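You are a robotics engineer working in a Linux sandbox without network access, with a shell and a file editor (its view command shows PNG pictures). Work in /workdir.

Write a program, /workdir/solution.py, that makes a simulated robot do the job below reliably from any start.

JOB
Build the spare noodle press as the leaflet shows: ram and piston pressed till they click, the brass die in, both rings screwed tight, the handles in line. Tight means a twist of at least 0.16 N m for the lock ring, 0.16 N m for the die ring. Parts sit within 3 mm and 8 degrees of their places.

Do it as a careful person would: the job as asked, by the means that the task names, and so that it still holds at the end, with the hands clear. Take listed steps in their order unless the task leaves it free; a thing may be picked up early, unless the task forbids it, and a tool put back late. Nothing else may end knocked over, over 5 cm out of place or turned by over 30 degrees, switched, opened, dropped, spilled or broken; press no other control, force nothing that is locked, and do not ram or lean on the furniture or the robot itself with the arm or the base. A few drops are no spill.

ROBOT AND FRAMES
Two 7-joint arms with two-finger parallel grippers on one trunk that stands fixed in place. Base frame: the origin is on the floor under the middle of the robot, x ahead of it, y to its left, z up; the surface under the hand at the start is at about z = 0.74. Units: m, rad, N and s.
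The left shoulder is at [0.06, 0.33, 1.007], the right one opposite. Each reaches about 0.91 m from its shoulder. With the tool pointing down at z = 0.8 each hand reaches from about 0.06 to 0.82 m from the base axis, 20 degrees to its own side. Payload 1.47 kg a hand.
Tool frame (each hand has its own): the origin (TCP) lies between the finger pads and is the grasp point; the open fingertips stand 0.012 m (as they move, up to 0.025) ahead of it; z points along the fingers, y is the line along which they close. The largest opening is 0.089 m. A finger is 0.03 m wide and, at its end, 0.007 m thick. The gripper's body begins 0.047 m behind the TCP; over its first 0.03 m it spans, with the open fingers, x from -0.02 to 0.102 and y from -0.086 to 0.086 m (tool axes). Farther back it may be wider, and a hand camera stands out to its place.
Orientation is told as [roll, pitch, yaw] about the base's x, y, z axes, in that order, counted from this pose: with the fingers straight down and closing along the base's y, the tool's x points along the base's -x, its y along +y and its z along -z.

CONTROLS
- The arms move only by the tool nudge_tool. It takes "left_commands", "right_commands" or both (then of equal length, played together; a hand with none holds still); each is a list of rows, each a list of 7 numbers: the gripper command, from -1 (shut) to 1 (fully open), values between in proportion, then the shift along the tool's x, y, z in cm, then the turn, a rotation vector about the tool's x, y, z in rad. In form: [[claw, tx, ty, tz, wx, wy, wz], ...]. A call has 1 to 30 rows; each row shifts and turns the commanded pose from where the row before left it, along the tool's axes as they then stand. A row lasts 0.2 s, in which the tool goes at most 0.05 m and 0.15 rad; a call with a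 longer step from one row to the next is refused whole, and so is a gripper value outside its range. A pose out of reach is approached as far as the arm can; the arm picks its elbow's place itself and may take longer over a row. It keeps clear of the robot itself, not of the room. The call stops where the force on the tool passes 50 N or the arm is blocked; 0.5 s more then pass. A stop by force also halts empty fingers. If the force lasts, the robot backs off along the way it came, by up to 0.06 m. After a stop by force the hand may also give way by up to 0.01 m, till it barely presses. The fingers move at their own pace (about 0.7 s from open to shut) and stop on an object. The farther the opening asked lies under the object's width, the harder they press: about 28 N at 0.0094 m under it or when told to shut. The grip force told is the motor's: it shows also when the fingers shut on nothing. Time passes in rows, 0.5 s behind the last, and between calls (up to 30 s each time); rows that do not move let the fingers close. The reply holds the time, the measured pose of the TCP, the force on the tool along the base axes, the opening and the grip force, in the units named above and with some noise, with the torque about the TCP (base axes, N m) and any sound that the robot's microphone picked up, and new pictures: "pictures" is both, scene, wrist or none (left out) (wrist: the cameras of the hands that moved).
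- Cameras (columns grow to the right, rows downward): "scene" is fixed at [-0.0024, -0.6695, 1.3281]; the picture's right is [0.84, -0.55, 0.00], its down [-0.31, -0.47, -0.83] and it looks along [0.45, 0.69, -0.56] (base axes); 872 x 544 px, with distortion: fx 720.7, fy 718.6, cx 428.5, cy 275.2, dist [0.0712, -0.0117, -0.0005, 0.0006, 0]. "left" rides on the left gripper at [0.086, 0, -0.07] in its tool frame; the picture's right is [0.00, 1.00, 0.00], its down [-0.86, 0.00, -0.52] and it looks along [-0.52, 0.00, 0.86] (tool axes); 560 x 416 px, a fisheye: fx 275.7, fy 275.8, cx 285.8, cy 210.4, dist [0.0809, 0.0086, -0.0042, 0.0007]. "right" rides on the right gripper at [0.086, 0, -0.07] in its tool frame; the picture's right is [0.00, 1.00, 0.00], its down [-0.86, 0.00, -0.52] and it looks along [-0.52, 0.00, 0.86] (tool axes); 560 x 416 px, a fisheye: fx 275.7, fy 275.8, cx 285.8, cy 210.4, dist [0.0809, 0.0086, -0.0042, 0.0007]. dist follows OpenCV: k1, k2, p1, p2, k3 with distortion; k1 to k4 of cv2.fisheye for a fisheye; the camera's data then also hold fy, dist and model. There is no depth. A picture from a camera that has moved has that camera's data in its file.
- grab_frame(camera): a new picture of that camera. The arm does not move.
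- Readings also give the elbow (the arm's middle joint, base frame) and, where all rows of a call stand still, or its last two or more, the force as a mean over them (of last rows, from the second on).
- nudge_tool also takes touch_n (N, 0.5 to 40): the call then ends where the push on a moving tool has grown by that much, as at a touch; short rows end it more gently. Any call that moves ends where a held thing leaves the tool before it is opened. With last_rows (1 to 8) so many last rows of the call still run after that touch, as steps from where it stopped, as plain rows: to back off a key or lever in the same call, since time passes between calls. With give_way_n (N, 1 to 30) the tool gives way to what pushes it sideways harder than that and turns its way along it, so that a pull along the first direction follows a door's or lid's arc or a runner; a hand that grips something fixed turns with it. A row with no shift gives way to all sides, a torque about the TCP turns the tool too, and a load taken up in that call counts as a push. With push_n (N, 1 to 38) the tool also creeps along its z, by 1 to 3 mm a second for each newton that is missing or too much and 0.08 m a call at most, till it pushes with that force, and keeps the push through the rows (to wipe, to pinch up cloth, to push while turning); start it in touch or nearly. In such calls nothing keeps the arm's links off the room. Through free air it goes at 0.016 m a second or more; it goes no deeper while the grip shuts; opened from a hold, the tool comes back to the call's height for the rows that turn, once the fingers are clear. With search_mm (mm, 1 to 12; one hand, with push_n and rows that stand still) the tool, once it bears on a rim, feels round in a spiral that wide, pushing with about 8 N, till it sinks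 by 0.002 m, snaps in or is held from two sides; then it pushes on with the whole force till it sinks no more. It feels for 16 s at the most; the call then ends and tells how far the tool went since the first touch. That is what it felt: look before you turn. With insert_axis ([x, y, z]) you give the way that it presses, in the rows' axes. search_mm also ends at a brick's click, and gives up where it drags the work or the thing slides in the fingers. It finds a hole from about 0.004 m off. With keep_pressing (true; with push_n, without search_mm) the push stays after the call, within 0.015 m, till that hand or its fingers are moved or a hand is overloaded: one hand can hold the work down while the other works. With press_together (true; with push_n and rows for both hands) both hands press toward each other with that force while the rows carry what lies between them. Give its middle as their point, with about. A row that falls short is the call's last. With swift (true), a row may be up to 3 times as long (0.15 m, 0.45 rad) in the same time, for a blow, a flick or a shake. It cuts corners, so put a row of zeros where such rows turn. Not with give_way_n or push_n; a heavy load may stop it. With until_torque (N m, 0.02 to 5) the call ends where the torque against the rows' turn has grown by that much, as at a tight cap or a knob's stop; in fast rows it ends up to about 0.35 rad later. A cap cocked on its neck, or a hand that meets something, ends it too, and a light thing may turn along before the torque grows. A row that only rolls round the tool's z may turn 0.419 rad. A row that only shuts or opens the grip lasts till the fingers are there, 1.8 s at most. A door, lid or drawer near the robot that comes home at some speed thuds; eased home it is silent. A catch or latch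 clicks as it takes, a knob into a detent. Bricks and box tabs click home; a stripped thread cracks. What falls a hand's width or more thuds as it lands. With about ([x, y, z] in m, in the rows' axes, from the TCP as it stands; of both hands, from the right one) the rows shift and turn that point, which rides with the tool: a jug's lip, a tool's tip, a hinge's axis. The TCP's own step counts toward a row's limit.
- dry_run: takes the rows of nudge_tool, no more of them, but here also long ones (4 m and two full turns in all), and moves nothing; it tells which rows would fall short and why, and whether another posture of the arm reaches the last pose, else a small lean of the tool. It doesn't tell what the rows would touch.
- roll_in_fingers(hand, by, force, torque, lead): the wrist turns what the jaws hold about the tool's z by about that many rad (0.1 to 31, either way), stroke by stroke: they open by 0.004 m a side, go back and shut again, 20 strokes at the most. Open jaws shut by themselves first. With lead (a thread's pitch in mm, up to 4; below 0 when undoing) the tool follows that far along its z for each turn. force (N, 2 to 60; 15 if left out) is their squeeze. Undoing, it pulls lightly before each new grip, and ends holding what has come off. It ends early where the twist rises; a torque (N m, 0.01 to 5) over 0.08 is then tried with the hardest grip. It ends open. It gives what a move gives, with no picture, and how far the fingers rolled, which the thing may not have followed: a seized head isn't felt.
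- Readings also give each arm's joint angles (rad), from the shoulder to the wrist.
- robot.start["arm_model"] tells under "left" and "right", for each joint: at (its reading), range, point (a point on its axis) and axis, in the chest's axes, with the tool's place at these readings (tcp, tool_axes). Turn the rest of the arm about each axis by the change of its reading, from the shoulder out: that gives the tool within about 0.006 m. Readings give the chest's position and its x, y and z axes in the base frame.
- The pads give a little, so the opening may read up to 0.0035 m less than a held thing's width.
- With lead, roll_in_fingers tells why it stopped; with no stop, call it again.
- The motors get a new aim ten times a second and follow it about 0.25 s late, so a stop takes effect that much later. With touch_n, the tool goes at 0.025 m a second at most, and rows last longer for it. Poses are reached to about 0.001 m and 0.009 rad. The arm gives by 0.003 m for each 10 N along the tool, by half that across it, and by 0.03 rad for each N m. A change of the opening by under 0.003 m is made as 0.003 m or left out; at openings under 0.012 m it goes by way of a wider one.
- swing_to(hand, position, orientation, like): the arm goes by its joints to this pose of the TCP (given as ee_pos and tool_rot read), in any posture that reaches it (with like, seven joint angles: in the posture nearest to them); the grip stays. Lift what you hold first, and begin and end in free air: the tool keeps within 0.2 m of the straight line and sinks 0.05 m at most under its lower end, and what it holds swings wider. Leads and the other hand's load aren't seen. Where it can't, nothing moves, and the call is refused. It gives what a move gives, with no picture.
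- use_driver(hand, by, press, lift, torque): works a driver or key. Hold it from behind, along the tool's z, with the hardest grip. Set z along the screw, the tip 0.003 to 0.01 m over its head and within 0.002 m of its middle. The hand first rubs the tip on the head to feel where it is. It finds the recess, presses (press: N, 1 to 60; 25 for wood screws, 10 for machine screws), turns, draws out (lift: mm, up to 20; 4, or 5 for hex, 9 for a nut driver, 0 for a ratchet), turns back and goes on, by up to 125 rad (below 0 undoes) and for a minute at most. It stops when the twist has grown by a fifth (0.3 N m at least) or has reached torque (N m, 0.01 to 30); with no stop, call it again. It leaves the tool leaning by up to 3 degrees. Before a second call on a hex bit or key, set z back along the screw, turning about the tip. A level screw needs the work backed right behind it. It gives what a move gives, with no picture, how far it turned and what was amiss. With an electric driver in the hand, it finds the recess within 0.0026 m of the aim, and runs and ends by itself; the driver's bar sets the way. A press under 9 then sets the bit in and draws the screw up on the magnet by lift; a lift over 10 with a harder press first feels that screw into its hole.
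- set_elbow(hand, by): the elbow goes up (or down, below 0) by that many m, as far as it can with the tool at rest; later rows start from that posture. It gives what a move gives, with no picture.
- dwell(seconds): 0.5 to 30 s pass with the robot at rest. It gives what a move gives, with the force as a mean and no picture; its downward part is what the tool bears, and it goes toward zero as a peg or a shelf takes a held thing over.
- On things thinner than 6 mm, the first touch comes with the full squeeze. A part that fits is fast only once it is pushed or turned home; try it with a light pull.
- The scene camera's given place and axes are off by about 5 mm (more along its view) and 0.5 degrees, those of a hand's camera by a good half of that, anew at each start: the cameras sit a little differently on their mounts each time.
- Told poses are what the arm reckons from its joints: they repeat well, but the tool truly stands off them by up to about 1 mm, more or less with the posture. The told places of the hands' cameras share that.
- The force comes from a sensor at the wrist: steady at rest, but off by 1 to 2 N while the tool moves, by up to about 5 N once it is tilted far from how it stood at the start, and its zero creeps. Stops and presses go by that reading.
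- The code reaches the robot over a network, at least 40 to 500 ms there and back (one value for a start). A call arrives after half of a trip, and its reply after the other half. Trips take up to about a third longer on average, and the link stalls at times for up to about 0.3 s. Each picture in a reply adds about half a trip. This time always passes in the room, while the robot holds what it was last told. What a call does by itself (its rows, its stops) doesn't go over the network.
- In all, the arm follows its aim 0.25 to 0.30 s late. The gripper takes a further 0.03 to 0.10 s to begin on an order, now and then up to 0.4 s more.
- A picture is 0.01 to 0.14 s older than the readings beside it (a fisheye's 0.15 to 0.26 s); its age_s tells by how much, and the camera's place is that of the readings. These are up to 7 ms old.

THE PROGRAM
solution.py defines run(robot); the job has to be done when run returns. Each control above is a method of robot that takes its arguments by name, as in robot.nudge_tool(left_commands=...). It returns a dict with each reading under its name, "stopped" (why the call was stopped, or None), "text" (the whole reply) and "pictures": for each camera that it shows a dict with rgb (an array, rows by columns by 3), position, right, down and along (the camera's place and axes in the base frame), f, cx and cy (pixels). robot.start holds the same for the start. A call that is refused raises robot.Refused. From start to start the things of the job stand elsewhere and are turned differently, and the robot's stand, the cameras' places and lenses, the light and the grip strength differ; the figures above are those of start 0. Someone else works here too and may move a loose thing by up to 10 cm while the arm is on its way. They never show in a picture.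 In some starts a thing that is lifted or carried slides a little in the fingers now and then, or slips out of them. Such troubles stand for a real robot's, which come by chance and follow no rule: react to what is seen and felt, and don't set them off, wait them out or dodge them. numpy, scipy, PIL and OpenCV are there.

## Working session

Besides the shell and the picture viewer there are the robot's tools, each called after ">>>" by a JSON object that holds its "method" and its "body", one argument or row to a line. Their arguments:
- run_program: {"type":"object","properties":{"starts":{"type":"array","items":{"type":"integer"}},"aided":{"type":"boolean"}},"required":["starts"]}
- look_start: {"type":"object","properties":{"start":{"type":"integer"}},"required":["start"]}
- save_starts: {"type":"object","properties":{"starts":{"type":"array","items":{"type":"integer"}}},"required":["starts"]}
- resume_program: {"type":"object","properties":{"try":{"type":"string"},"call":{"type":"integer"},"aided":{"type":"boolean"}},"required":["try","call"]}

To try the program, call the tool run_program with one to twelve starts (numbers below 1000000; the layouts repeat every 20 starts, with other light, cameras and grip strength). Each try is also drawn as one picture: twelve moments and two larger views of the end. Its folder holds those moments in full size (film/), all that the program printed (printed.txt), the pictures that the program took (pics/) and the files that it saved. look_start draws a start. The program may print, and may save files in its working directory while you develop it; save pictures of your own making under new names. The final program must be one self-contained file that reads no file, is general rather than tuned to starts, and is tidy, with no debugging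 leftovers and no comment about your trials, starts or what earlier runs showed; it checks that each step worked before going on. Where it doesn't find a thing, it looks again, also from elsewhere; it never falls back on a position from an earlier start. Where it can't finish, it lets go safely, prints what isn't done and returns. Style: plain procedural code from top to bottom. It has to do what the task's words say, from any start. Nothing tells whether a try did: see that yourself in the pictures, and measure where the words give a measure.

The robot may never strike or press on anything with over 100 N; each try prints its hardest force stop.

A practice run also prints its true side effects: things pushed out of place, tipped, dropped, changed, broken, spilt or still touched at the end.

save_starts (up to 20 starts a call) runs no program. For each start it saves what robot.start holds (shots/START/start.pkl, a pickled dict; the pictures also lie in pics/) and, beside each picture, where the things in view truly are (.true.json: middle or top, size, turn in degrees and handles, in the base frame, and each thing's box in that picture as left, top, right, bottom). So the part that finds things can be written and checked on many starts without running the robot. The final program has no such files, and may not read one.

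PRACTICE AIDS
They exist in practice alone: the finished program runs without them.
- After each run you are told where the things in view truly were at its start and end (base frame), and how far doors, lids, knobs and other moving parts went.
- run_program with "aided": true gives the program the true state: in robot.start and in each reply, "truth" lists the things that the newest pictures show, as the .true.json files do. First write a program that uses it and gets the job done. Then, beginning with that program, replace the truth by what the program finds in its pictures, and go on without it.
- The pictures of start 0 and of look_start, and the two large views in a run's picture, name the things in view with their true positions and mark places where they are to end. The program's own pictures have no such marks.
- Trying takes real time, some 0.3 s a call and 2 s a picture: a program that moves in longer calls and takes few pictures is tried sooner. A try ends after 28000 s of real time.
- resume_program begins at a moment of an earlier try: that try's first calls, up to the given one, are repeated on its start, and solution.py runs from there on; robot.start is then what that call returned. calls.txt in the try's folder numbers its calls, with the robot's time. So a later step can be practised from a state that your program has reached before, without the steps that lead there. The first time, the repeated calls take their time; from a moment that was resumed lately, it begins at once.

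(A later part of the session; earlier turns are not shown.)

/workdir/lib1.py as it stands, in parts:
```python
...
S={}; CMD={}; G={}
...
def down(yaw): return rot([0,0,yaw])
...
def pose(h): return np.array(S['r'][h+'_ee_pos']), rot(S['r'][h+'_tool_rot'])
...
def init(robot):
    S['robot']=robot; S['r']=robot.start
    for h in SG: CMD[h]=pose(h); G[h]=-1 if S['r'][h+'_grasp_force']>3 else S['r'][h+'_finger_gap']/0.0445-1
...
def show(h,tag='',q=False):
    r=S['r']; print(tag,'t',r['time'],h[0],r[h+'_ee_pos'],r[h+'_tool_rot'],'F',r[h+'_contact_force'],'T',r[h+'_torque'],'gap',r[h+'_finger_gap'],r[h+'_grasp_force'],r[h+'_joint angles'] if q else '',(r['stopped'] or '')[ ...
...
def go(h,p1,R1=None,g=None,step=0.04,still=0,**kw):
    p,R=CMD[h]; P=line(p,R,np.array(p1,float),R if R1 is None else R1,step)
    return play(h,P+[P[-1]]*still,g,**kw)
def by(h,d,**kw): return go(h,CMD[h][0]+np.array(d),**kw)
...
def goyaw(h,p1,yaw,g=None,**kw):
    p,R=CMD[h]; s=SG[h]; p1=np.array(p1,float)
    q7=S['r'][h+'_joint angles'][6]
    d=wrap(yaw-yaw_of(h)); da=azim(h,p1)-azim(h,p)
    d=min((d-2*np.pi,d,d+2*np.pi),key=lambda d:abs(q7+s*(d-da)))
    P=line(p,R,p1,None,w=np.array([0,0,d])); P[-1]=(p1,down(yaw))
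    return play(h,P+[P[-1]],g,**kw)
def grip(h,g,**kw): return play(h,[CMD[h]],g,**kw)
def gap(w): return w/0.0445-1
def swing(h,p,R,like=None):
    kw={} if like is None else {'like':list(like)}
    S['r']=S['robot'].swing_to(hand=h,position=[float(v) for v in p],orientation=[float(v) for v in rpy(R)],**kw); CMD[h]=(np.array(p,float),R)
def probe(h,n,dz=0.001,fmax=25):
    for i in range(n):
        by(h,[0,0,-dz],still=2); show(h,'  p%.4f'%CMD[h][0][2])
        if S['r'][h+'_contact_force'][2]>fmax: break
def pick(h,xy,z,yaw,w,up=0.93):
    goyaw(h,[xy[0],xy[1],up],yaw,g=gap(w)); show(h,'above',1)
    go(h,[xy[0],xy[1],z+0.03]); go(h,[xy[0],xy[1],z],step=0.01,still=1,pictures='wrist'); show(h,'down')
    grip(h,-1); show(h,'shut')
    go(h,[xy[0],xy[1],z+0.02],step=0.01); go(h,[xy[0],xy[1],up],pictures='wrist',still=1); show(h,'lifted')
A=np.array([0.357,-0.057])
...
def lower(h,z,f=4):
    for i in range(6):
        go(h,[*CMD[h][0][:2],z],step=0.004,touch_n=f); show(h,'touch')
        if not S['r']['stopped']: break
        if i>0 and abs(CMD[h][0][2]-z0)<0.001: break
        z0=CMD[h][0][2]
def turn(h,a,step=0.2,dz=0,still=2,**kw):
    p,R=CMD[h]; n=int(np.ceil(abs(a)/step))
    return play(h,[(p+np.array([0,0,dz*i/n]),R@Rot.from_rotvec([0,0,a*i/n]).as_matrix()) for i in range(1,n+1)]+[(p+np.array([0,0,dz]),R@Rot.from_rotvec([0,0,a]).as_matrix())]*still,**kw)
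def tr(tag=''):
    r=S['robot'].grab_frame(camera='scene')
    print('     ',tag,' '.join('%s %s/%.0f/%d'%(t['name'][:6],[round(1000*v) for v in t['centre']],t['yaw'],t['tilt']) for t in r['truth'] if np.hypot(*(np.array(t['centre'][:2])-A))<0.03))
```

>>> {"method": "resume_program", "body": {
  "try": "010_start0",
  "call": 139,
  "aided": true
}}

```text
start 0: the program ran to its end; ended at 258 s after 33 calls; force stops 0; side effects: np lock is still touched; picture: runs/011_start0/film.png
truly, at the start (base frame, m): pale wooden handle middle [0.356, -0.057, 0.749], turned 173.0 degrees; pipe barrel middle [0.383, -0.202, 0.792], turned -29.0 degrees; dark wooden handle middle [0.255, 0.147, 0.749], turned 98.0 degrees; ribbed sleeve middle [0.562, -0.142, 0.759], turned -156.0 degrees; brass noodle die middle [0.268, -0.254, 0.747], turned -145.0 degrees; wooden ram middle [0.48, 0.257, 0.754], turned -130.0 degrees; piston head middle [0.569, 0.254, 0.748], turned -175.0 degrees; lock ring middle [0.554, -0.021, 0.748], turned -175.0 degrees; die ring middle [0.447, 0.066, 0.751], turned 157.0 degrees; slotted ribbon die middle [0.34, -0.32, 0.747], turned -60.0 degrees; leaflet middle [0.735, 0.068, 0.873], turned -93.0 degrees
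truly, at the end (base frame, m): pale wooden handle middle [0.359, -0.056, 0.749], turned 172.0 degrees; pipe barrel middle [0.359, -0.056, 0.81], turned 26.0 degrees; dark wooden handle middle [0.359, -0.056, 0.773], turned 49.0 degrees; ribbed sleeve middle [0.359, -0.056, 0.801], turned -83.0 degrees; brass noodle die middle [0.268, -0.254, 0.747], turned -145.0 degrees; piston head middle [0.359, -0.056, 0.846], turned 136.0 degrees; lock ring middle [0.359, -0.056, 0.828], turned -109.0 degrees; die ring middle [0.447, 0.066, 0.751], turned 157.0 degrees; slotted ribbon die middle [0.34, -0.32, 0.747], turned -60.0 degrees; leaflet middle [0.735, 0.068, 0.873], turned -93.0 degrees
 w [357, -57, 773]/-29/0 ribbed [357, -57, 801]/-161/0 piston [357, -57, 846]/137/0 lock r [357, -57, 831]/132/0
turn t 225.3 r [0.3578, -0.057, 0.846] [-0.002, 0.002, 1.784] F [0.8, -1.3, 3.4] T [-0.13, 0.01, 0.02] gap 0.048 28.0   
       pale w [357, -57, 749]/173/0 pipe b [358, -57, 810]/-55/0 dark w [358, -57, 773]/-31/0 ribbed [357, -57, 801]/-163/0 piston [357, -57, 846]/137/0 lock r [357, -57, 830]/46/0
regrip t 233.5 r [0.3569, -0.0571, 0.8451] [0.002, 0.002, 0.007] F [-0.1, 0.4, -0.4] T [-0.04, -0.01, -0.01] gap 0.0488 27.6   
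turn t 236.1 r [0.3576, -0.0569, 0.8442] [0.002, 0.002, -1.496] F [-0.3, -0.6, 5.2] T [-0.06, 0.1, 0.02] gap 0.0488 27.8   
       pale w [357, -57, 749]/173/0 pipe b [357, -58, 810]/-59/0 dark w [357, -58, 773]/-35/0 ribbed [357, -58, 801]/-168/0 piston [357, -57, 846]/137/0 lock r [357, -58, 829]/-40/0
turn t 238.9 r [0.3582, -0.0572, 0.8438] [-0.002, 0.003, -2.991] F [1.1, -0.5, 3.2] T [-0.18, -0.13, 0.02] gap 0.0488 27.8   
       pale w [357, -57, 749]/173/0 pipe b [357, -57, 810]/-68/0 dark w [357, -57, 773]/-44/0 ribbed [357, -57, 801]/-177/0 piston [357, -57, 846]/137/0 lock r [357, -57, 829]/-126/0
turn t 241.6 r [0.3573, -0.0571, 0.8431] [0.0, -0.004, 1.789] F [0.2, -1.9, 4.2] T [-0.05, 0.01, 0.02] gap 0.0488 27.7   
       pale w [357, -57, 749]/173/0 pipe b [357, -57, 810]/-83/0 dark w [357, -57, 773]/-59/0 ribbed [357, -57, 801]/169/0 piston [357, -57, 846]/137/0 lock r [357, -57, 828]/148/0
regrip t 249.8 r [0.3569, -0.0569, 0.842] [0.002, 0.002, 0.005] F [0.1, 0.1, -0.4] T [0.0, -0.01, -0.02] gap 0.0484 28.6   
turn t 252.5 r [0.3589, -0.0558, 0.8412] [0.005, 0.004, -1.487] F [-4.2, -5.2, 19.5] T [-0.1, 0.13, 0.11] gap 0.0484 27.6   
       pale w [358, -57, 749]/172/0 pipe b [359, -56, 810]/-163/0 dark w [359, -56, 773]/-139/0 ribbed [359, -56, 801]/88/0 piston [358, -57, 846]/136/0 lock r [359, -56, 828]/63/0
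turn t 255.3 r [0.3595, -0.0556, 0.8409] [-0.002, 0.01, -2.99] F [-3.2, -3.7, 18.5] T [-0.18, -0.09, 0.1] gap 0.0484 27.1   
       pale w [358, -57, 749]/172/0 pipe b [359, -56, 810]/112/0 dark w [359, -56, 773]/135/0 ribbed [359, -56, 801]/3/0 piston [359, -56, 846]/136/0 lock r [359, -56, 828]/-23/0
turn t 258.0 r [0.3594, -0.056, 0.8401] [-0.007, -0.009, 1.793] F [-3.2, -4.5, 17.7] T [-0.04, 0.1, 0.15] gap 0.0484 27.3   
       pale w [359, -56, 749]/172/0 pipe b [359, -56, 810]/26/0 dark w [359, -56, 773]/49/0 ribbed [359, -56, 801]/-83/0 piston [359, -56, 846]/136/0 lock r [359, -56, 828]/-109/0
```

```bash
cd /workdir; cat runs/011*/printed.txt | cut -c1-500 | head -8; tail -1 runs/011*/calls.txt
```

```text
regrip t 217.2 r [0.3571, -0.0576, 0.848] [0.003, 0.003, 0.007] F [0.0, 0.0, -0.4] T [0.0, -0.01, 0.0] gap 0.048 27.6   
turn t 219.8 r [0.3572, -0.057, 0.8473] [0.007, 0.004, -1.497] F [1.5, -0.2, 3.0] T [-0.04, 0.04, 0.02] gap 0.048 27.8   
       pale w [357, -57, 749]/173/0 pipe b [357, -58, 810]/-45/0 dark w [357, -58, 773]/-21/0 ribbed [357, -58, 801]/-153/0 piston [357, -57, 846]/137/0 lock r [357, -58, 831]/-142/0
turn t 222.5 r [0.3579, -0.0567, 0.8469] [-0.002, 0.005, -3.0] F [0.3, 0.3, 3.4] T [-0.1, -0.02, 0.01] gap 0.048 28.0   
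       pale w [357, -57, 749]/173/0 pipe b [357, -57, 810]/-52/0 dark w [357, -57, 773]/-29/0 ribbed [357, -57, 801]/-161/0 piston [357, -57, 846]/137/0 lock r [357, -57, 831]/132/0
turn t 225.3 r [0.3578, -0.057, 0.846] [-0.002, 0.002, 1.784] F [0.8, -1.3, 3.4] T [-0.13, 0.01, 0.02] gap 0.048 28.0   
       pale w [357, -57, 749]/173/0 pipe b [358, -57, 810]/-55/0 dark w [358, -57, 773]/-31/0 ribbed [357, -57, 801]/-163/0 piston [357, -57, 846]/137/0 lock r [357, -57, 830]/46/0
regrip t 233.5 r [0.3569, -0.0571, 0.8451] [0.002, 0.002, 0.007] F [-0.1, 0.4, -0.4] T [-0.04, -0.01, -0.01] gap 0.0488 27.6   
172 258.1 s grab_frame
```

```bash
cd /workdir; awk '$2>248' runs/011_start0/calls.txt; cat > body.py <<'E'
def run(robot):
    init(robot)
    h='right'
    turn(h,0.78,push_n=3); tr()
    grip(h,gap(0.06)); by(h,[0,0,0.002]); turn(h,-3.7,0.4); show(h,'back',1)
    t=np.radians(25); R=Rot.from_rotvec([-t,0,0]).as_matrix()@down(-np.pi/2)
    P=np.array([0.359,-0.056+0.118,0.785])
    goyaw('left',[0.36,0.3,0.95],-np.pi/2,g=gap(0.06)); show('left','',1)
    go('left',P-0.1*R[:,2],R); show('left','',1)
    go('left',P,R,step=0.01,still=1,pictures='both'); show('left','',1)
    grip('left',-1); show('left','')
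    grip(h,-1); show(h,'regrip')
    for i in range(8):
        turn(h,0.15,step=0.05); show(h,'turn'); print('       left',S['r']['left_contact_force'],S['r']['left_torque']); 
        if i%2: tr()
        if S['r'][h+'_torque'][2]>0.3: break
E
cat lib1.py body.py > solution.py
```

```text
165 248.3 s nudge_tool
166 249.8 s nudge_tool
167 252.5 s nudge_tool
168 252.6 s grab_frame
169 255.3 s nudge_tool
170 255.3 s grab_frame
171 258.0 s nudge_tool
172 258.1 s grab_frame
```

>>> {"method": "resume_program", "body": {
  "try": "011_start0",
  "call": 170,
  "aided": true
}}

```text
start 0: the program ran to its end; ended at 278 s after 11 calls; force stops 0; side effects: np dark is still touched; np lock is still touched; picture: runs/012_start0/film.png
truly, at the start (base frame, m): pale wooden handle middle [0.356, -0.057, 0.749], turned 173.0 degrees; pipe barrel middle [0.383, -0.202, 0.792], turned -29.0 degrees; dark wooden handle middle [0.255, 0.147, 0.749], turned 98.0 degrees; ribbed sleeve middle [0.562, -0.142, 0.759], turned -156.0 degrees; brass noodle die middle [0.268, -0.254, 0.747], turned -145.0 degrees; wooden ram middle [0.48, 0.257, 0.754], turned -130.0 degrees; piston head middle [0.569, 0.254, 0.748], turned -175.0 degrees; lock ring middle [0.554, -0.021, 0.748], turned -175.0 degrees; die ring middle [0.447, 0.066, 0.751], turned 157.0 degrees; slotted ribbon die middle [0.34, -0.32, 0.747], turned -60.0 degrees; leaflet middle [0.735, 0.068, 0.873], turned -93.0 degrees
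truly, at the end (base frame, m): pale wooden handle middle [0.358, -0.057, 0.749], turned 172.0 degrees; pipe barrel middle [0.358, -0.057, 0.81], turned 66.0 degrees; dark wooden handle middle [0.358, -0.057, 0.773], turned 89.0 degrees; ribbed sleeve middle [0.358, -0.057, 0.801], turned -43.0 degrees; brass noodle die middle [0.268, -0.254, 0.747], turned -145.0 degrees; piston head middle [0.358, -0.057, 0.846], turned 136.0 degrees; lock ring middle [0.358, -0.057, 0.828], turned -76.0 degrees; die ring middle [0.447, 0.066, 0.751], turned 157.0 degrees; slotted ribbon die middle [0.34, -0.32, 0.747], turned -60.0 degrees; leaflet middle [0.735, 0.068, 0.873], turned -93.0 degrees
       pale w [358, -57, 749]/172/0 pipe b [358, -56, 810]/67/1 dark w [358, -56, 773]/90/1 ribbed [358, -56, 801]/-42/1 piston [358, -57, 846]/136/0 lock r [358, -56, 828]/-68/1
back t 262.2 r [0.3568, -0.0572, 0.8405] [0.0, 0.002, -0.07] F [-0.2, 0.0, -0.4] T [-0.01, -0.06, -0.01] gap 0.0605 0.0 [0.611, -0.014, 0.131, 2.459, 0.005, 0.696, -2.334]  
 t 268.4 l [0.36, 0.2999, 0.9498] [-0.002, 0.0, -1.574] F [0.0, 0.2, 0.5] T [-0.03, -0.01, -0.01] gap 0.0601 0.1 [-0.808, -0.815, 0.764, 2.576, 0.555, 1.272, 1.157]  
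 t 270.4 l [0.3581, 0.1045, 0.875] [0.002, -0.433, -1.578] F [-0.1, 1.0, 1.0] T [-0.06, -0.01, 0.01] gap 0.0601 0.0 [-0.621, -0.579, 1.061, 2.632, 1.155, 1.019, 1.211]  
 t 273.2 l [0.3583, 0.063, 0.785] [0.004, -0.433, -1.578] F [-0.5, 0.8, 0.8] T [-0.04, -0.05, 0.04] gap 0.0601 0.0 [-1.155, -0.339, 1.826, 2.578, 1.391, 0.656, 1.065]  
 t 274.6 l [0.3582, 0.0631, 0.785] [0.004, -0.435, -1.576] F [-0.4, 0.7, 0.7] T [-0.05, -0.07, 0.07] gap 0.0293 27.8   
regrip t 276.1 r [0.3567, -0.0568, 0.8405] [0.002, 0.002, -0.071] F [-0.1, 0.3, -0.2] T [0.0, -0.05, -0.03] gap 0.0488 27.8   
turn t 277.7 r [0.3563, -0.0565, 0.8406] [0.002, 0.005, -0.204] F [-2.3, 1.0, -0.2] T [0.09, -0.04, 0.62] gap 0.0488 27.9   
       left [2.8, 0.9, 1.1] [-0.08, 0.1, -0.22]
```

```bash
cd /workdir; cat runs/012*/printed.txt | cut -c1-500 | head -14; tail -1 runs/012*/calls.txt
```

```text
       pale w [358, -57, 749]/172/0 pipe b [358, -56, 810]/67/1 dark w [358, -56, 773]/90/1 ribbed [358, -56, 801]/-42/1 piston [358, -57, 846]/136/0 lock r [358, -56, 828]/-68/1
back t 262.2 r [0.3568, -0.0572, 0.8405] [0.0, 0.002, -0.07] F [-0.2, 0.0, -0.4] T [-0.01, -0.06, -0.01] gap 0.0605 0.0 [0.611, -0.014, 0.131, 2.459, 0.005, 0.696, -2.334]  
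 t 268.4 l [0.36, 0.2999, 0.9498] [-0.002, 0.0, -1.574] F [0.0, 0.2, 0.5] T [-0.03, -0.01, -0.01] gap 0.0601 0.1 [-0.808, -0.815, 0.764, 2.576, 0.555, 1.272, 1.157]  
 t 270.4 l [0.3581, 0.1045, 0.875] [0.002, -0.433, -1.578] F [-0.1, 1.0, 1.0] T [-0.06, -0.01, 0.01] gap 0.0601 0.0 [-0.621, -0.579, 1.061, 2.632, 1.155, 1.019, 1.211]  
 t 273.2 l [0.3583, 0.063, 0.785] [0.004, -0.433, -1.578] F [-0.5, 0.8, 0.8] T [-0.04, -0.05, 0.04] gap 0.0601 0.0 [-1.155, -0.339, 1.826, 2.578, 1.391, 0.656, 1.065]  
 t 274.6 l [0.3582, 0.0631, 0.785] [0.004, -0.435, -1.576] F [-0.4, 0.7, 0.7] T [-0.05, -0.07, 0.07] gap 0.0293 27.8   
regrip t 276.1 r [0.3567, -0.0568, 0.8405] [0.002, 0.002, -0.071] F [-0.1, 0.3, -0.2] T [0.0, -0.05, -0.03] gap 0.0488 27.8   
turn t 277.7 r [0.3563, -0.0565, 0.8406] [0.002, 0.005, -0.204] F [-2.3, 1.0, -0.2] T [0.09, -0.04, 0.62] gap 0.0488 27.9   
       left [2.8, 0.9, 1.1] [-0.08, 0.1, -0.22]
181 277.7 s nudge_tool
```

```bash
cd /workdir; cat > body.py <<'E'
def run(robot):
    init(robot)
    h='right'
    A[:]=[0.358,-0.057]
    grip(h,gap(0.07)); by(h,[0,0,0.1]); tr()
    grip('left',gap(0.06)); P,R=CMD['left']; go('left',P-0.12*R[:,2]); go('left',[0.36,0.3,0.95],down(-np.pi/2))
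    pick(h,[0.268,-0.254],0.768,0,0.06,up=0.92)
    goyaw(h,[*A,0.92],0,pictures='both'); show(h,'over',1)
    go(h,[*A,0.897],step=0.01,still=1,pictures='both'); show(h,'over')
    lower(h,0.80); tr()
    probe(h,5)
    grip(h,gap(0.06)); by(h,[0,0,0.05],pictures='both'); tr()
    pick(h,[0.447,0.066],0.770,0,0.07,up=0.93)
    goyaw(h,[*A,0.93],0,pictures='both'); show(h,'over',1)
    go(h,[*A,0.908],step=0.01,still=1,pictures='both'); show(h,'over')
    lower(h,0.80); tr()
    go('left',P-0.1*R[:,2],R); go('left',P,R,step=0.01,still=1,pictures='both'); grip('left',-1); show('left','')
    for k in range(5):
        z=pose(h)[0][2]
        turn(h,4.0,step=0.2,push_n=4,until_torque=0.08); show(h,'turn'); tr()
        if S['r']['stopped']: break
        grip(h,gap(0.06)); by(h,[0,0,0.002]); turn(h,-4.0,0.4); by(h,[0,0,-0.001]); grip(h,-1); show(h,'regrip')
    for i in range(8):
        turn(h,0.02,step=0.02); show(h,'turn'); tr()
        if S['r'][h+'_torque'][2]>0.35: break
E
cat lib1.py body.py > solution.py
```

```text
(no output)
```

>>> {"method": "resume_program", "body": {
  "try": "012_start0",
  "call": 181,
  "aided": true
}}

```text
start 0: the program ran to its end; ended at 386 s after 78 calls; force stops 0; side effects: np dark is still touched; np cap is still touched; picture: runs/013_start0/film.png
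truly, at the start (base frame, m): pale wooden handle middle [0.356, -0.057, 0.749], turned 173.0 degrees; pipe barrel middle [0.383, -0.202, 0.792], turned -29.0 degrees; dark wooden handle middle [0.255, 0.147, 0.749], turned 98.0 degrees; ribbed sleeve middle [0.562, -0.142, 0.759], turned -156.0 degrees; brass noodle die middle [0.268, -0.254, 0.747], turned -145.0 degrees; wooden ram middle [0.48, 0.257, 0.754], turned -130.0 degrees; piston head middle [0.569, 0.254, 0.748], turned -175.0 degrees; lock ring middle [0.554, -0.021, 0.748], turned -175.0 degrees; die ring middle [0.447, 0.066, 0.751], turned 157.0 degrees; slotted ribbon die middle [0.34, -0.32, 0.747], turned -60.0 degrees; leaflet middle [0.735, 0.068, 0.873], turned -93.0 degrees
truly, at the end (base frame, m): pale wooden handle middle [0.358, -0.057, 0.749], turned 172.0 degrees; pipe barrel middle [0.357, -0.057, 0.81], turned 66.0 degrees; dark wooden handle middle [0.358, -0.057, 0.773], turned 90.0 degrees; ribbed sleeve middle [0.358, -0.057, 0.801], turned -43.0 degrees; brass noodle die middle [0.358, -0.057, 0.864], turned -147.0 degrees; lock ring middle [0.357, -0.057, 0.828], turned -75.0 degrees; die ring middle [0.358, -0.057, 0.863], turned 130.0 degrees; slotted ribbon die middle [0.34, -0.32, 0.747], turned -60.0 degrees; leaflet middle [0.735, 0.068, 0.873], turned -93.0 degrees
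749]/172/0 pipe b [358, -57, 810]/67/0 dark w [358, -57, 773]/90/0 ribbed [358, -57, 801]/-42/0 brass  [358, -57, 863]/-146/0 lock r [358, -57, 828]/-75/0 die ri [358, -57, 863]/138/0
turn t 378.0 r [0.3577, -0.0566, 0.879] [0.002, 0.0, -0.915] F [-0.5, -0.6, 0.1] T [0.01, 0.02, 0.05] gap 0.0472 27.4   
       pale w [358, -57, 749]/172/0 pipe b [358, -57, 810]/67/0 dark w [358, -57, 773]/90/0 ribbed [358, -57, 801]/-42/0 brass  [358, -57, 863]/-146/0 lock r [358, -57, 828]/-75/0 die ri [358, -57, 863]/136/0
turn t 379.4 r [0.3577, -0.0566, 0.879] [0.002, 0.002, -0.934] F [0.4, 0.3, -0.4] T [0.02, -0.15, 0.14] gap 0.0472 27.7   
       pale w [358, -57, 749]/172/0 pipe b [358, -57, 810]/67/0 dark w [358, -57, 773]/90/0 ribbed [358, -57, 801]/-42/0 brass  [358, -57, 863]/-146/0 lock r [358, -57, 828]/-75/0 die ri [358, -57, 863]/135/0
turn t 380.7 r [0.3577, -0.0566, 0.879] [0.002, 0.002, -0.956] F [0.5, 0.0, -0.5] T [-0.03, -0.12, 0.16] gap 0.0472 27.8   
       pale w [358, -57, 749]/172/0 pipe b [358, -57, 810]/67/0 dark w [358, -57, 773]/90/0 ribbed [358, -57, 801]/-42/0 brass  [358, -57, 863]/-146/0 lock r [358, -57, 828]/-75/0 die ri [358, -57, 863]/134/0
turn t 382.1 r [0.3576, -0.0566, 0.879] [0.002, 0.0, -0.972] F [-0.7, -0.7, 0.2] T [0.14, 0.03, 0.17] gap 0.0472 27.8   
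       pale w [358, -57, 749]/172/0 pipe b [358, -57, 810]/66/0 dark w [358, -57, 773]/90/0 ribbed [358, -57, 801]/-42/0 brass  [358, -57, 863]/-146/0 lock r [358, -57, 828]/-75/0 die ri [358, -57, 863]/133/0
turn t 383.5 r [0.3576, -0.0566, 0.879] [0.002, 0.0, -0.995] F [-0.9, -0.6, -0.4] T [0.14, -0.09, 0.2] gap 0.0472 27.5   
       pale w [358, -57, 749]/172/0 pipe b [358, -57, 810]/66/0 dark w [358, -57, 773]/90/0 ribbed [358, -57, 801]/-42/0 brass  [358, -57, 863]/-146/0 lock r [358, -57, 828]/-75/0 die ri [358, -57, 863]/132/0
turn t 384.9 r [0.3576, -0.0565, 0.879] [0.002, 0.0, -1.011] F [-0.2, -0.5, -0.1] T [-0.09, 0.03, 0.28] gap 0.0472 27.3   
       pale w [358, -57, 749]/172/0 pipe b [358, -57, 810]/66/0 dark w [358, -57, 773]/90/0 ribbed [358, -57, 801]/-43/0 brass  [358, -57, 863]/-147/0 lock r [358, -57, 828]/-75/0 die ri [358, -57, 863]/131/0
turn t 386.3 r [0.3575, -0.0565, 0.879] [0.0, 0.0, -1.03] F [-0.3, 0.4, -0.5] T [0.02, -0.12, 0.37] gap 0.0472 27.3   
       pale w [358, -57, 749]/172/0 pipe b [357, -57, 810]/66/0 dark w [358, -57, 773]/90/0 ribbed [358, -57, 801]/-43/0 brass  [358, -57, 863]/-147/0 lock r [357, -57, 828]/-75/0 die ri [358, -57, 863]/130/0
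```

```bash
cd /workdir; cat runs/013*/printed.txt | cut -c1-300 | head -34; tail -1 runs/013*/calls.txt
```

```text
       pale w [358, -57, 749]/172/0 pipe b [358, -57, 810]/66/0 dark w [358, -57, 773]/90/0 ribbed [358, -57, 801]/-43/0 piston [358, -57, 846]/136/0 lock r [358, -57, 828]/-75/0
above t 286.8 r [0.2639, -0.2533, 0.919] [0.004, -0.007, -0.021] F [0.0, 0.0, -0.2] T [-0.01, -0.02, 0.0] gap 0.0597 0.0 [0.527, -0.956, -0.157, 2.897, -0.138, 1.189, -2.634]  
down t 289.9 r [0.2649, -0.2529, 0.7668] [0.002, -0.007, -0.021] F [-0.2, -0.1, -0.4] T [0.01, -0.05, 0.0] gap 0.0597 0.0   
shut t 290.9 r [0.2648, -0.2529, 0.7669] [0.002, -0.007, -0.021] F [-0.3, 0.0, 0.0] T [0.03, -0.03, 0.0] gap 0.0378 27.9   
lifted t 293.6 r [0.2644, -0.2533, 0.9191] [0.001, -0.007, -0.021] F [0.0, 0.0, -1.6] T [-0.01, -0.03, -0.01] gap 0.0378 27.6   
over t 295.6 r [0.3577, -0.0574, 0.9196] [0.001, -0.007, -0.021] F [-0.3, -0.1, -1.4] T [0.01, -0.04, 0.0] gap 0.0378 28.0 [0.733, -0.166, 0.01, 2.365, -0.002, 0.935, -2.377]  
over t 297.1 r [0.3575, -0.0579, 0.8964] [0.001, -0.007, -0.021] F [-0.4, -0.2, -1.3] T [0.02, -0.08, 0.0] gap 0.0378 28.0   
touch t 298.7 r [0.3578, -0.0574, 0.8889] [0.001, -0.007, -0.021] F [-0.6, 0.1, -0.3] T [-0.03, -0.04, 0.0] gap 0.0378 27.5  stopped in row 4 (right hand): the force on the tool changed by as much as was asked; the  
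touch t 299.7 r [0.3582, -0.0577, 0.8889] [0.001, -0.007, -0.021] F [-0.7, 0.1, -0.5] T [-0.02, -0.07, 0.0] gap 0.0378 28.1  stopped in row 2 (right hand): the force on the tool changed by as much as was asked; the  
       pale w [358, -57, 749]/172/0 pipe b [358, -57, 810]/66/0 dark w [358, -57, 773]/90/0 ribbed [358, -57, 801]/-43/0 brass  [362, -58, 869]/-145/0 piston [358, -57, 846]/136/0 lock r [358, -57, 828]/-75/0
  p0.8879 t 301.1 r [0.3578, -0.0571, 0.8888] [0.001, -0.009, -0.021] F [0.8, -0.5, 1.5] T [-0.01, -0.13, 0.0] gap 0.0378 28.1   
  p0.8869 t 302.4 r [0.3576, -0.0572, 0.8888] [0.003, -0.01, -0.019] F [0.7, 0.5, 3.4] T [-0.01, -0.14, 0.01] gap 0.0378 27.9   
  p0.8859 t 303.6 r [0.3578, -0.057, 0.8888] [0.002, -0.01, -0.021] F [-0.9, -1.5, 6.1] T [-0.05, -0.14, -0.01] gap 0.0378 27.2   
  p0.8849 t 304.9 r [0.3577, -0.057, 0.8887] [0.003, -0.012, -0.021] F [-1.0, -1.1, 7.5] T [-0.04, -0.16, -0.01] gap 0.0378 27.7   
  p0.8839 t 306.1 r [0.3577, -0.057, 0.8887] [0.003, -0.012, -0.021] F [-1.0, -1.0, 7.4] T [-0.04, -0.17, -0.01] gap 0.0378 27.8   
       pale w [358, -57, 749]/172/0 pipe b [358, -57, 810]/66/0 dark w [358, -57, 773]/90/0 ribbed [358, -57, 801]/-43/0 brass  [360, -57, 867]/-144/15 lock r [358, -57, 828]/-75/0
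above t 310.8 r [0.4457, 0.0664, 0.9292] [-0.002, 0.002, 0.002] F [-0.4, -0.2, -0.5] T [0.02, -0.1, 0.0] gap 0.0694 0.0 [0.749, 0.311, 0.058, 1.754, -0.019, 1.08, -2.33]  
down t 313.7 r [0.4455, 0.0661, 0.7698] [-0.002, 0.002, 0.0] F [-0.3, 0.0, -0.6] T [0.0, -0.05, 0.0] gap 0.0694 0.0   
shut t 315.5 r [0.4455, 0.0661, 0.7697] [-0.002, 0.002, 0.0] F [-0.3, -0.1, -0.5] T [0.01, -0.05, -0.01] gap 0.048 27.8   
lifted t 318.1 r [0.446, 0.0662, 0.9301] [0.0, 0.002, 0.0] F [-0.1, -0.1, -0.6] T [0.01, -0.04, 0.0] gap 0.048 27.8   
over t 319.9 r [0.3578, -0.0575, 0.9297] [-0.002, 0.002, 0.0] F [-0.1, 0.0, -0.6] T [0.0, -0.04, 0.0] gap 0.048 27.8 [0.667, -0.175, 0.072, 2.34, 0.016, 0.977, -2.412]  
over t 321.4 r [0.3578, -0.0573, 0.9072] [-0.002, 0.002, 0.0] F [-0.3, -0.1, -0.4] T [0.01, -0.05, 0.0] gap 0.048 27.5   
touch t 323.3 r [0.3578, -0.0569, 0.8907] [-0.002, 0.002, 0.0] F [0.1, 0.0, -0.6] T [0.01, -0.05, 0.0] gap 0.048 27.9  stopped in row 6 (right hand): the force on the tool changed by as much as was asked; the  
touch t 324.4 r [0.358, -0.0568, 0.89] [-0.002, 0.002, 0.0] F [-0.2, -0.1, -0.4] T [0.0, -0.04, -0.01] gap 0.048 27.3  stopped in row 2 (right hand): the force on the tool changed by as much as was asked; the  
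       pale w [358, -57, 749]/172/0 pipe b [358, -57, 810]/66/0 dark w [358, -57, 773]/90/0 ribbed [358, -57, 801]/-43/0 brass  [360, -57, 867]/-144/15 lock r [358, -57, 828]/-75/0 die ri [359, -57, 871]/157/3
 t 330.5 l [0.3574, 0.0625, 0.7855] [0.0, -0.436, -1.578] F [-0.5, 0.9, 1.5] T [-0.01, -0.02, -0.02] gap 0.0293 27.9   
turn t 337.6 r [0.359, -0.058, 0.8858] [-0.002, 0.002, 2.279] F [0.1, -2.1, 4.3] T [0.0, 0.02, 0.0] gap 0.048 27.7   
       pale w [358, -57, 749]/172/0 pipe b [358, -57, 810]/67/0 dark w [358, -57, 773]/90/0 ribbed [358, -57, 801]/-42/0 brass  [358, -57, 863]/-146/0 lock r [358, -57, 828]/-75/0 die ri [358, -57, 867]/-72/0
regrip t 345.3 r [0.3577, -0.057, 0.8853] [0.004, 0.002, 0.002] F [-0.2, 0.1, -0.4] T [0.01, -0.05, -0.01] gap 0.0476 27.9   
turn t 352.3 r [0.3583, -0.0572, 0.8833] [0.002, 0.0, 2.29] F [-1.6, -1.3, 4.0] T [0.0, 0.01, 0.03] gap 0.0476 27.5   
       pale w [358, -57, 749]/172/0 pipe b [358, -57, 810]/67/0 dark w [358, -57, 773]/90/0 ribbed [358, -57, 801]/-42/0 brass  [358, -57, 864]/-146/0 lock r [358, -57, 828]/-75/0 die ri [358, -57, 865]/58/0
regrip t 360.1 r [0.3577, -0.0572, 0.8822] [-0.001, 0.005, 0.004] F [-0.2, -0.1, -0.3] T [0.04, -0.06, 0.0] gap 0.0476 27.6   
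turn t 365.9 r [0.3583, -0.0572, 0.8804] [-0.002, 0.001, 2.281] F [0.3, -0.7, 3.1] T [-0.03, -0.07, 0.01] gap 0.0476 27.7   
       pale w [358, -57, 749]/172/0 pipe b [358, -57, 810]/67/0 dark w [358, -57, 773]/90/0 ribbed [358, -57, 801]/-42/0 brass  [358, -57, 863]/-146/0 lock r [358, -57, 828]/-75/0 die ri [358, -57, 863]/-171/0
259 386.4 s grab_frame
```

```bash
cd /workdir; cat runs/013*/printed.txt | cut -c1-250 | sed -n '35,38p'; cat > body.py <<'E'
def run(robot):
    init(robot)
    h='right'
    A[:]=[0.358,-0.057]
    for i in range(8):
        turn(h,0.06,step=0.02); show(h,'turn')
    tr()
    grip(h,gap(0.07)); by(h,[0,0,0.06]); tr()
    rng=np.random.default_rng(0)
    for i in range(6):
        p=np.array([0.4,-0.2,0.97])+rng.uniform(-.03,.03,3)
        go(h,p); e0=pose(h)[0]-p
        swing(h,p,down(-0.9),S['r'][h+'_joint angles']); e1=pose(h)[0]-p; show(h,'sw',1)
        by(h,[0,0,-0.02],still=1); e2=pose(h)[0]-CMD[h][0]
        print(e0*1000,e1*1000,e2*1000)
E
cat lib1.py body.py > solution.py
```

```text
regrip t 373.3 r [0.3576, -0.057, 0.8794] [0.002, 0.002, 0.002] F [-0.1, -0.2, -0.5] T [0.03, -0.04, 0.0] gap 0.0472 27.8   
turn t 375.3 r [0.3578, -0.0567, 0.879] [0.001, 0.0, -0.878] F [-0.2, -0.3, -0.5] T [0.03, 0.01, -0.07] gap 0.0472 27.5  stopped in row 5 (right hand): the torque grew by the amount asked; the commanded pose is  
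       pale w [358, -57, 749]/172/0 pipe b [358, -57, 810]/67/0 dark w [358, -57, 773]/90/0 ribbed [358, -57, 801]/-42/0 brass  [358, -57, 863]/-146/0 lock r [358, -57, 828]/-75/0 die ri [358, -57, 863]/138/0
turn t 376.6 r [0.3578, -0.0567, 0.879] [0.002, 0.0, -0.892] F [-0.5, -0.3, -0.5] T [0.07, -0.03, 0.05] gap 0.0472 27.6   
```

>>> {"method": "resume_program", "body": {
  "try": "013_start0",
  "call": 259,
  "aided": true
}}

```text
start 0: the program ran to its end; ended at 420 s after 30 calls; force stops 0; side effects: np dark is still touched; picture: runs/014_start0/film.png
truly, at the start (base frame, m): pale wooden handle middle [0.356, -0.057, 0.749], turned 173.0 degrees; pipe barrel middle [0.383, -0.202, 0.792], turned -29.0 degrees; dark wooden handle middle [0.255, 0.147, 0.749], turned 98.0 degrees; ribbed sleeve middle [0.562, -0.142, 0.759], turned -156.0 degrees; brass noodle die middle [0.268, -0.254, 0.747], turned -145.0 degrees; wooden ram middle [0.48, 0.257, 0.754], turned -130.0 degrees; piston head middle [0.569, 0.254, 0.748], turned -175.0 degrees; lock ring middle [0.554, -0.021, 0.748], turned -175.0 degrees; die ring middle [0.447, 0.066, 0.751], turned 157.0 degrees; slotted ribbon die middle [0.34, -0.32, 0.747], turned -60.0 degrees; leaflet middle [0.735, 0.068, 0.873], turned -93.0 degrees
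truly, at the end (base frame, m): pale wooden handle middle [0.357, -0.057, 0.749], turned 172.0 degrees; pipe barrel middle [0.356, -0.057, 0.81], turned 48.0 degrees; dark wooden handle middle [0.356, -0.057, 0.773], turned 89.0 degrees; ribbed sleeve middle [0.356, -0.057, 0.801], turned -44.0 degrees; brass noodle die middle [0.357, -0.057, 0.864], turned -166.0 degrees; lock ring middle [0.356, -0.057, 0.828], turned -80.0 degrees; die ring middle [0.356, -0.057, 0.863], turned 106.0 degrees; slotted ribbon die middle [0.34, -0.32, 0.747], turned -60.0 degrees; leaflet middle [0.735, 0.068, 0.873], turned -93.0 degrees; pink mesh rack middle [0.335, -0.515, 0.75], turned -90.0 degrees
64] gap 0.0472 27.3   
turn t 394.6 r [0.3569, -0.0572, 0.879] [-0.004, 0.002, -1.321] F [-1.7, -0.8, -0.7] T [-0.2, -0.08, 0.49] gap 0.0472 27.4   
turn t 396.2 r [0.3574, -0.0566, 0.8792] [-0.005, 0.0, -1.389] F [-3.8, -1.4, 1.4] T [-0.02, 0.18, 0.18] gap 0.0472 27.3   
turn t 397.9 r [0.3573, -0.0569, 0.8792] [-0.003, 0.0, -1.459] F [-1.8, -1.0, -0.6] T [-0.08, -0.01, 0.04] gap 0.0472 27.1   
turn t 399.5 r [0.3569, -0.0569, 0.8792] [-0.002, 0.002, -1.522] F [-1.7, -1.4, -0.2] T [-0.14, 0.1, 0.04] gap 0.0472 27.3   
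       pale w [357, -57, 749]/172/0 pipe b [356, -56, 810]/48/0 dark w [356, -57, 773]/89/0 ribbed [356, -57, 801]/-44/0 brass  [357, -56, 864]/-166/0 piston [357, -57, 846]/136/0 lock r [357, -56, 828]/-80/0 die ri [357, -56, 863]/106/0
       pale w [357, -57, 749]/172/0 pipe b [356, -57, 810]/48/0 dark w [356, -57, 773]/89/0 ribbed [356, -57, 801]/-44/0 brass  [357, -57, 864]/-166/0 piston [357, -57, 846]/136/0 lock r [356, -57, 828]/-80/0 die ri [356, -57, 863]/106/0
sw t 405.0 r [0.4084, -0.2134, 0.9424] [0.003, -0.002, -0.895] F [-0.2, -0.3, -0.7] T [0.03, -0.03, -0.01] gap 0.0706 0.1 [0.691, -0.34, -0.344, 2.438, -0.133, 1.025, -1.813]  
[-1.2177 -1.0872 -0.2584] [ 0.1823  0.4128 -0.0584] [-0.6177 -0.5872 -0.0584]
sw t 408.1 r [0.3709, -0.1813, 0.9947] [0.002, 0.0, -0.898] F [-0.2, -0.1, -0.7] T [0.01, -0.04, 0.0] gap 0.0706 0.1 [0.719, -0.459, -0.234, 2.388, -0.11, 1.203, -1.695]  
[-0.2917  0.0038  0.4347] [-0.0917 -0.0962 -0.0653] [ 0.0083 -0.4962 -0.1653]
sw t 410.8 r [0.4063, -0.1862, 0.9722] [0.002, 0.0, -0.899] F [-0.1, -0.1, -0.7] T [0.0, -0.03, 0.0] gap 0.0706 0.1 [0.709, -0.335, -0.286, 2.351, -0.103, 1.115, -1.759]  
[ 0.2019  0.1302 -0.0175] [-0.0981  0.0302 -0.4175] [-0.2981 -0.3698 -0.1175]
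sw t 413.5 r [0.4258, -0.1816, 0.9398] [0.002, -0.001, -0.899] F [-0.1, -0.2, -0.6] T [0.02, -0.04, -0.01] gap 0.0706 0.1 [0.709, -0.23, -0.309, 2.354, -0.082, 1.007, -1.791]  
[ 0.0957 -0.5512 -0.3643] [-0.3043 -0.5512 -0.3643] [-0.5043 -0.3512 -0.1643]
sw t 416.3 r [0.421, -0.2282, 0.9838] [0.002, 0.0, -0.899] F [0.1, 0.1, -0.8] T [-0.02, 0.0, 0.0] gap 0.0706 0.0 [0.653, -0.351, -0.339, 2.323, -0.126, 1.152, -1.859]  
[-0.5443 -0.3151 -0.2793] [-0.4443 -0.2151  0.0207] [0.1557 0.3849 0.0207]
sw t 419.2 r [0.3807, -0.1782, 0.9724] [0.002, 0.0, -0.899] F [-0.2, -0.2, -0.7] T [0.01, -0.04, 0.0] gap 0.0706 0.0 [0.7, -0.405, -0.23, 2.412, -0.099, 1.126, -1.712]  
[-0.0393  0.1093 -0.0877] [ 0.1607  0.0093 -0.0877] [0.0607 0.1093 0.2123]
```

```bash
cd /workdir; cat runs/014*/printed.txt | cut -c1-250 | head -10
```

```text
turn t 388.1 r [0.3571, -0.0569, 0.879] [-0.002, 0.002, -1.082] F [-3.3, -0.2, 0.8] T [0.06, 0.04, 0.48] gap 0.0472 27.4   
turn t 389.7 r [0.3569, -0.0569, 0.879] [-0.007, 0.002, -1.138] F [-3.1, -0.9, 0.8] T [-0.06, 0.18, 0.5] gap 0.0472 27.6   
turn t 391.3 r [0.3567, -0.0569, 0.8791] [-0.005, 0.003, -1.199] F [-2.7, -0.8, 0.1] T [-0.18, 0.14, 0.63] gap 0.0472 27.2   
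turn t 393.0 r [0.3569, -0.0573, 0.879] [-0.003, 0.0, -1.259] F [-2.8, -0.1, 0.0] T [-0.2, 0.06, 0.64] gap 0.0472 27.3   
turn t 394.6 r [0.3569, -0.0572, 0.879] [-0.004, 0.002, -1.321] F [-1.7, -0.8, -0.7] T [-0.2, -0.08, 0.49] gap 0.0472 27.4   
turn t 396.2 r [0.3574, -0.0566, 0.8792] [-0.005, 0.0, -1.389] F [-3.8, -1.4, 1.4] T [-0.02, 0.18, 0.18] gap 0.0472 27.3   
turn t 397.9 r [0.3573, -0.0569, 0.8792] [-0.003, 0.0, -1.459] F [-1.8, -1.0, -0.6] T [-0.08, -0.01, 0.04] gap 0.0472 27.1   
turn t 399.5 r [0.3569, -0.0569, 0.8792] [-0.002, 0.002, -1.522] F [-1.7, -1.4, -0.2] T [-0.14, 0.1, 0.04] gap 0.0472 27.3   
       pale w [357, -57, 749]/172/0 pipe b [356, -56, 810]/48/0 dark w [356, -57, 773]/89/0 ribbed [356, -57, 801]/-44/0 brass  [357, -56, 864]/-166/0 piston [357, -57, 846]/136/0 lock r [357, -56, 828]/-80/0 die ri [357, -56, 863]/106/0
       pale w [357, -57, 749]/172/0 pipe b [356, -57, 810]/48/0 dark w [356, -57, 773]/89/0 ribbed [356, -57, 801]/-44/0 brass  [357, -57, 864]/-166/0 piston [357, -57, 846]/136/0 lock r [356, -57, 828]/-80/0 die ri [356, -57, 863]/106/0
```

```bash
cd /workdir; cat > body.py <<'E'
def run(robot):
    init(robot)
    h='right'
    grip(h,gap(0.06)); by(h,[0,0,0.002]); turn(h,-4.2,0.4); show(h,'back',1)
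    a=np.radians(173); R=down(a-np.pi)@Rot.from_rotvec([0,-np.radians(25),0]).as_matrix()
    P=np.array([*(A+0.112*np.array([np.cos(a),np.sin(a)])),0.772])
    goyaw('left',[0.3,0.2,0.95],a-np.pi,g=1); show('left','',1)
    go('left',P-0.1*R[:,2],R); show('left','',1)
    go('left',P,R,step=0.01,still=1,pictures='both'); show('left','',1)
    grip('left',-1); show('left',''); tr()
    for k in range(6):
        grip(h,-1); show(h,'regrip')
        turn(h,3.0,step=0.1,dz=-0.003*3/6.28,until_torque=0.08,still=0); show(h,'turn',1); tr()
        if S['r']['stopped']: break
        grip(h,gap(0.06)); turn(h,-3.0,0.4)
    for i in range(12):
        turn(h,0.04,step=0.02); show(h,'turn'); tr()
    grip(h,gap(0.06)); show(h); grip('left',1); tr()
E
cat lib1.py body.py > solution.py
```

```text
(no output)
```

>>> {"method": "resume_program", "body": {
  "try": "010_start0",
  "call": 139,
  "aided": true
}}

```text
start 0: the program ran to its end; ended at 320 s after 63 calls; force stops 0; side effects: none; picture: runs/015_start0/film.png
truly, at the start (base frame, m): pale wooden handle middle [0.356, -0.057, 0.749], turned 173.0 degrees; pipe barrel middle [0.383, -0.202, 0.792], turned -29.0 degrees; dark wooden handle middle [0.255, 0.147, 0.749], turned 98.0 degrees; ribbed sleeve middle [0.562, -0.142, 0.759], turned -156.0 degrees; brass noodle die middle [0.268, -0.254, 0.747], turned -145.0 degrees; wooden ram middle [0.48, 0.257, 0.754], turned -130.0 degrees; piston head middle [0.569, 0.254, 0.748], turned -175.0 degrees; lock ring middle [0.554, -0.021, 0.748], turned -175.0 degrees; die ring middle [0.447, 0.066, 0.751], turned 157.0 degrees; slotted ribbon die middle [0.34, -0.32, 0.747], turned -60.0 degrees; leaflet middle [0.735, 0.068, 0.873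], turned -93.0 degrees
truly, at the end (base frame, m): pale wooden handle middle [0.357, -0.058, 0.749], turned 172.0 degrees; pipe barrel middle [0.357, -0.059, 0.81], turned 160.0 degrees; dark wooden handle middle [0.357, -0.06, 0.773], turned -9.0 degrees; ribbed sleeve middle [0.356, -0.059, 0.801], turned -145.0 degrees; brass noodle die middle [0.268, -0.254, 0.747], turned -145.0 degrees; piston head middle [0.357, -0.058, 0.846], turned 136.0 degrees; lock ring middle [0.357, -0.059, 0.828], turned 16.0 degrees; die ring middle [0.447, 0.066, 0.751], turned 157.0 degrees; slotted ribbon die middle [0.34, -0.32, 0.747], turned -60.0 degrees; leaflet middle [0.735, 0.068, 0.873], turned -93.0 degrees
59, 801]/-144/1 piston [357, -58, 846]/136/0 lock r [357, -58, 828]/24/1
turn t 307.6 r [0.3573, -0.0579, 0.8489] [0.0, 0.003, -2.871] F [0.6, -0.8, -0.3] T [0.0, -0.07, 0.24] gap 0.0484 26.8   
       pale w [357, -57, 749]/172/0 pipe b [357, -58, 810]/161/1 dark w [357, -59, 773]/-9/1 ribbed [356, -59, 801]/-144/1 piston [357, -57, 846]/136/0 lock r [357, -58, 828]/24/1
turn t 309.1 r [0.3575, -0.058, 0.8489] [0.002, 0.005, -2.906] F [2.2, -1.8, -0.4] T [-0.03, -0.07, 0.37] gap 0.0484 26.4   
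       pale w [357, -58, 749]/172/0 pipe b [356, -59, 810]/160/1 dark w [356, -60, 773]/-9/1 ribbed [356, -59, 801]/-144/1 piston [357, -58, 846]/136/0 lock r [357, -58, 828]/23/1
turn t 310.7 r [0.3575, -0.0582, 0.8489] [0.0, 0.002, -2.947] F [2.2, -2.2, -0.5] T [-0.13, -0.15, 0.47] gap 0.0484 26.6   
       pale w [357, -58, 749]/172/0 pipe b [356, -59, 810]/160/1 dark w [356, -60, 773]/-9/1 ribbed [356, -59, 801]/-145/1 piston [357, -58, 846]/136/0 lock r [356, -59, 828]/21/1
turn t 312.3 r [0.3574, -0.0582, 0.8489] [0.002, 0.009, -2.983] F [2.2, -2.3, -0.4] T [-0.08, -0.06, 0.49] gap 0.048 26.3   
       pale w [357, -58, 749]/172/0 pipe b [356, -59, 810]/160/1 dark w [356, -60, 773]/-9/1 ribbed [356, -59, 801]/-145/1 piston [357, -58, 846]/136/0 lock r [356, -59, 828]/20/1
turn t 313.8 r [0.3575, -0.0582, 0.8489] [0.003, 0.005, -3.023] F [2.1, -2.2, -0.3] T [-0.05, -0.09, 0.59] gap 0.048 26.3   
       pale w [357, -58, 749]/172/0 pipe b [356, -59, 810]/160/1 dark w [356, -60, 773]/-9/1 ribbed [356, -59, 801]/-145/1 piston [356, -58, 846]/136/0 lock r [356, -59, 828]/18/1
turn t 315.4 r [0.3579, -0.058, 0.8489] [0.005, 0.005, -3.06] F [1.4, -3.1, 0.6] T [-0.16, -0.1, 0.65] gap 0.048 25.5   
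       pale w [356, -58, 749]/172/0 pipe b [356, -59, 810]/160/1 dark w [356, -60, 773]/-10/1 ribbed [356, -59, 801]/-145/1 piston [356, -58, 846]/136/0 lock r [356, -58, 828]/17/1
turn t 316.9 r [0.3578, -0.0583, 0.8488] [0.004, 0.005, -3.1] F [1.2, -3.6, 0.6] T [-0.1, -0.09, 0.72] gap 0.0484 26.5   
       pale w [356, -58, 749]/172/0 pipe b [356, -59, 810]/159/1 dark w [356, -60, 773]/-10/1 ribbed [356, -59, 801]/-146/1 piston [356, -58, 846]/135/0 lock r [356, -59, 828]/16/1
 t 318.1 r [0.3575, -0.057, 0.8489] [-0.002, -0.002, -3.118] F [-0.2, -0.2, -0.4] T [0.01, -0.04, 0.0] gap 0.0605 0.0   
       pale w [357, -58, 749]/172/0 pipe b [357, -59, 810]/160/0 dark w [357, -60, 773]/-9/0 ribbed [356, -59, 801]/-145/0 piston [357, -58, 846]/136/0 lock r [357, -59, 828]/16/0
```

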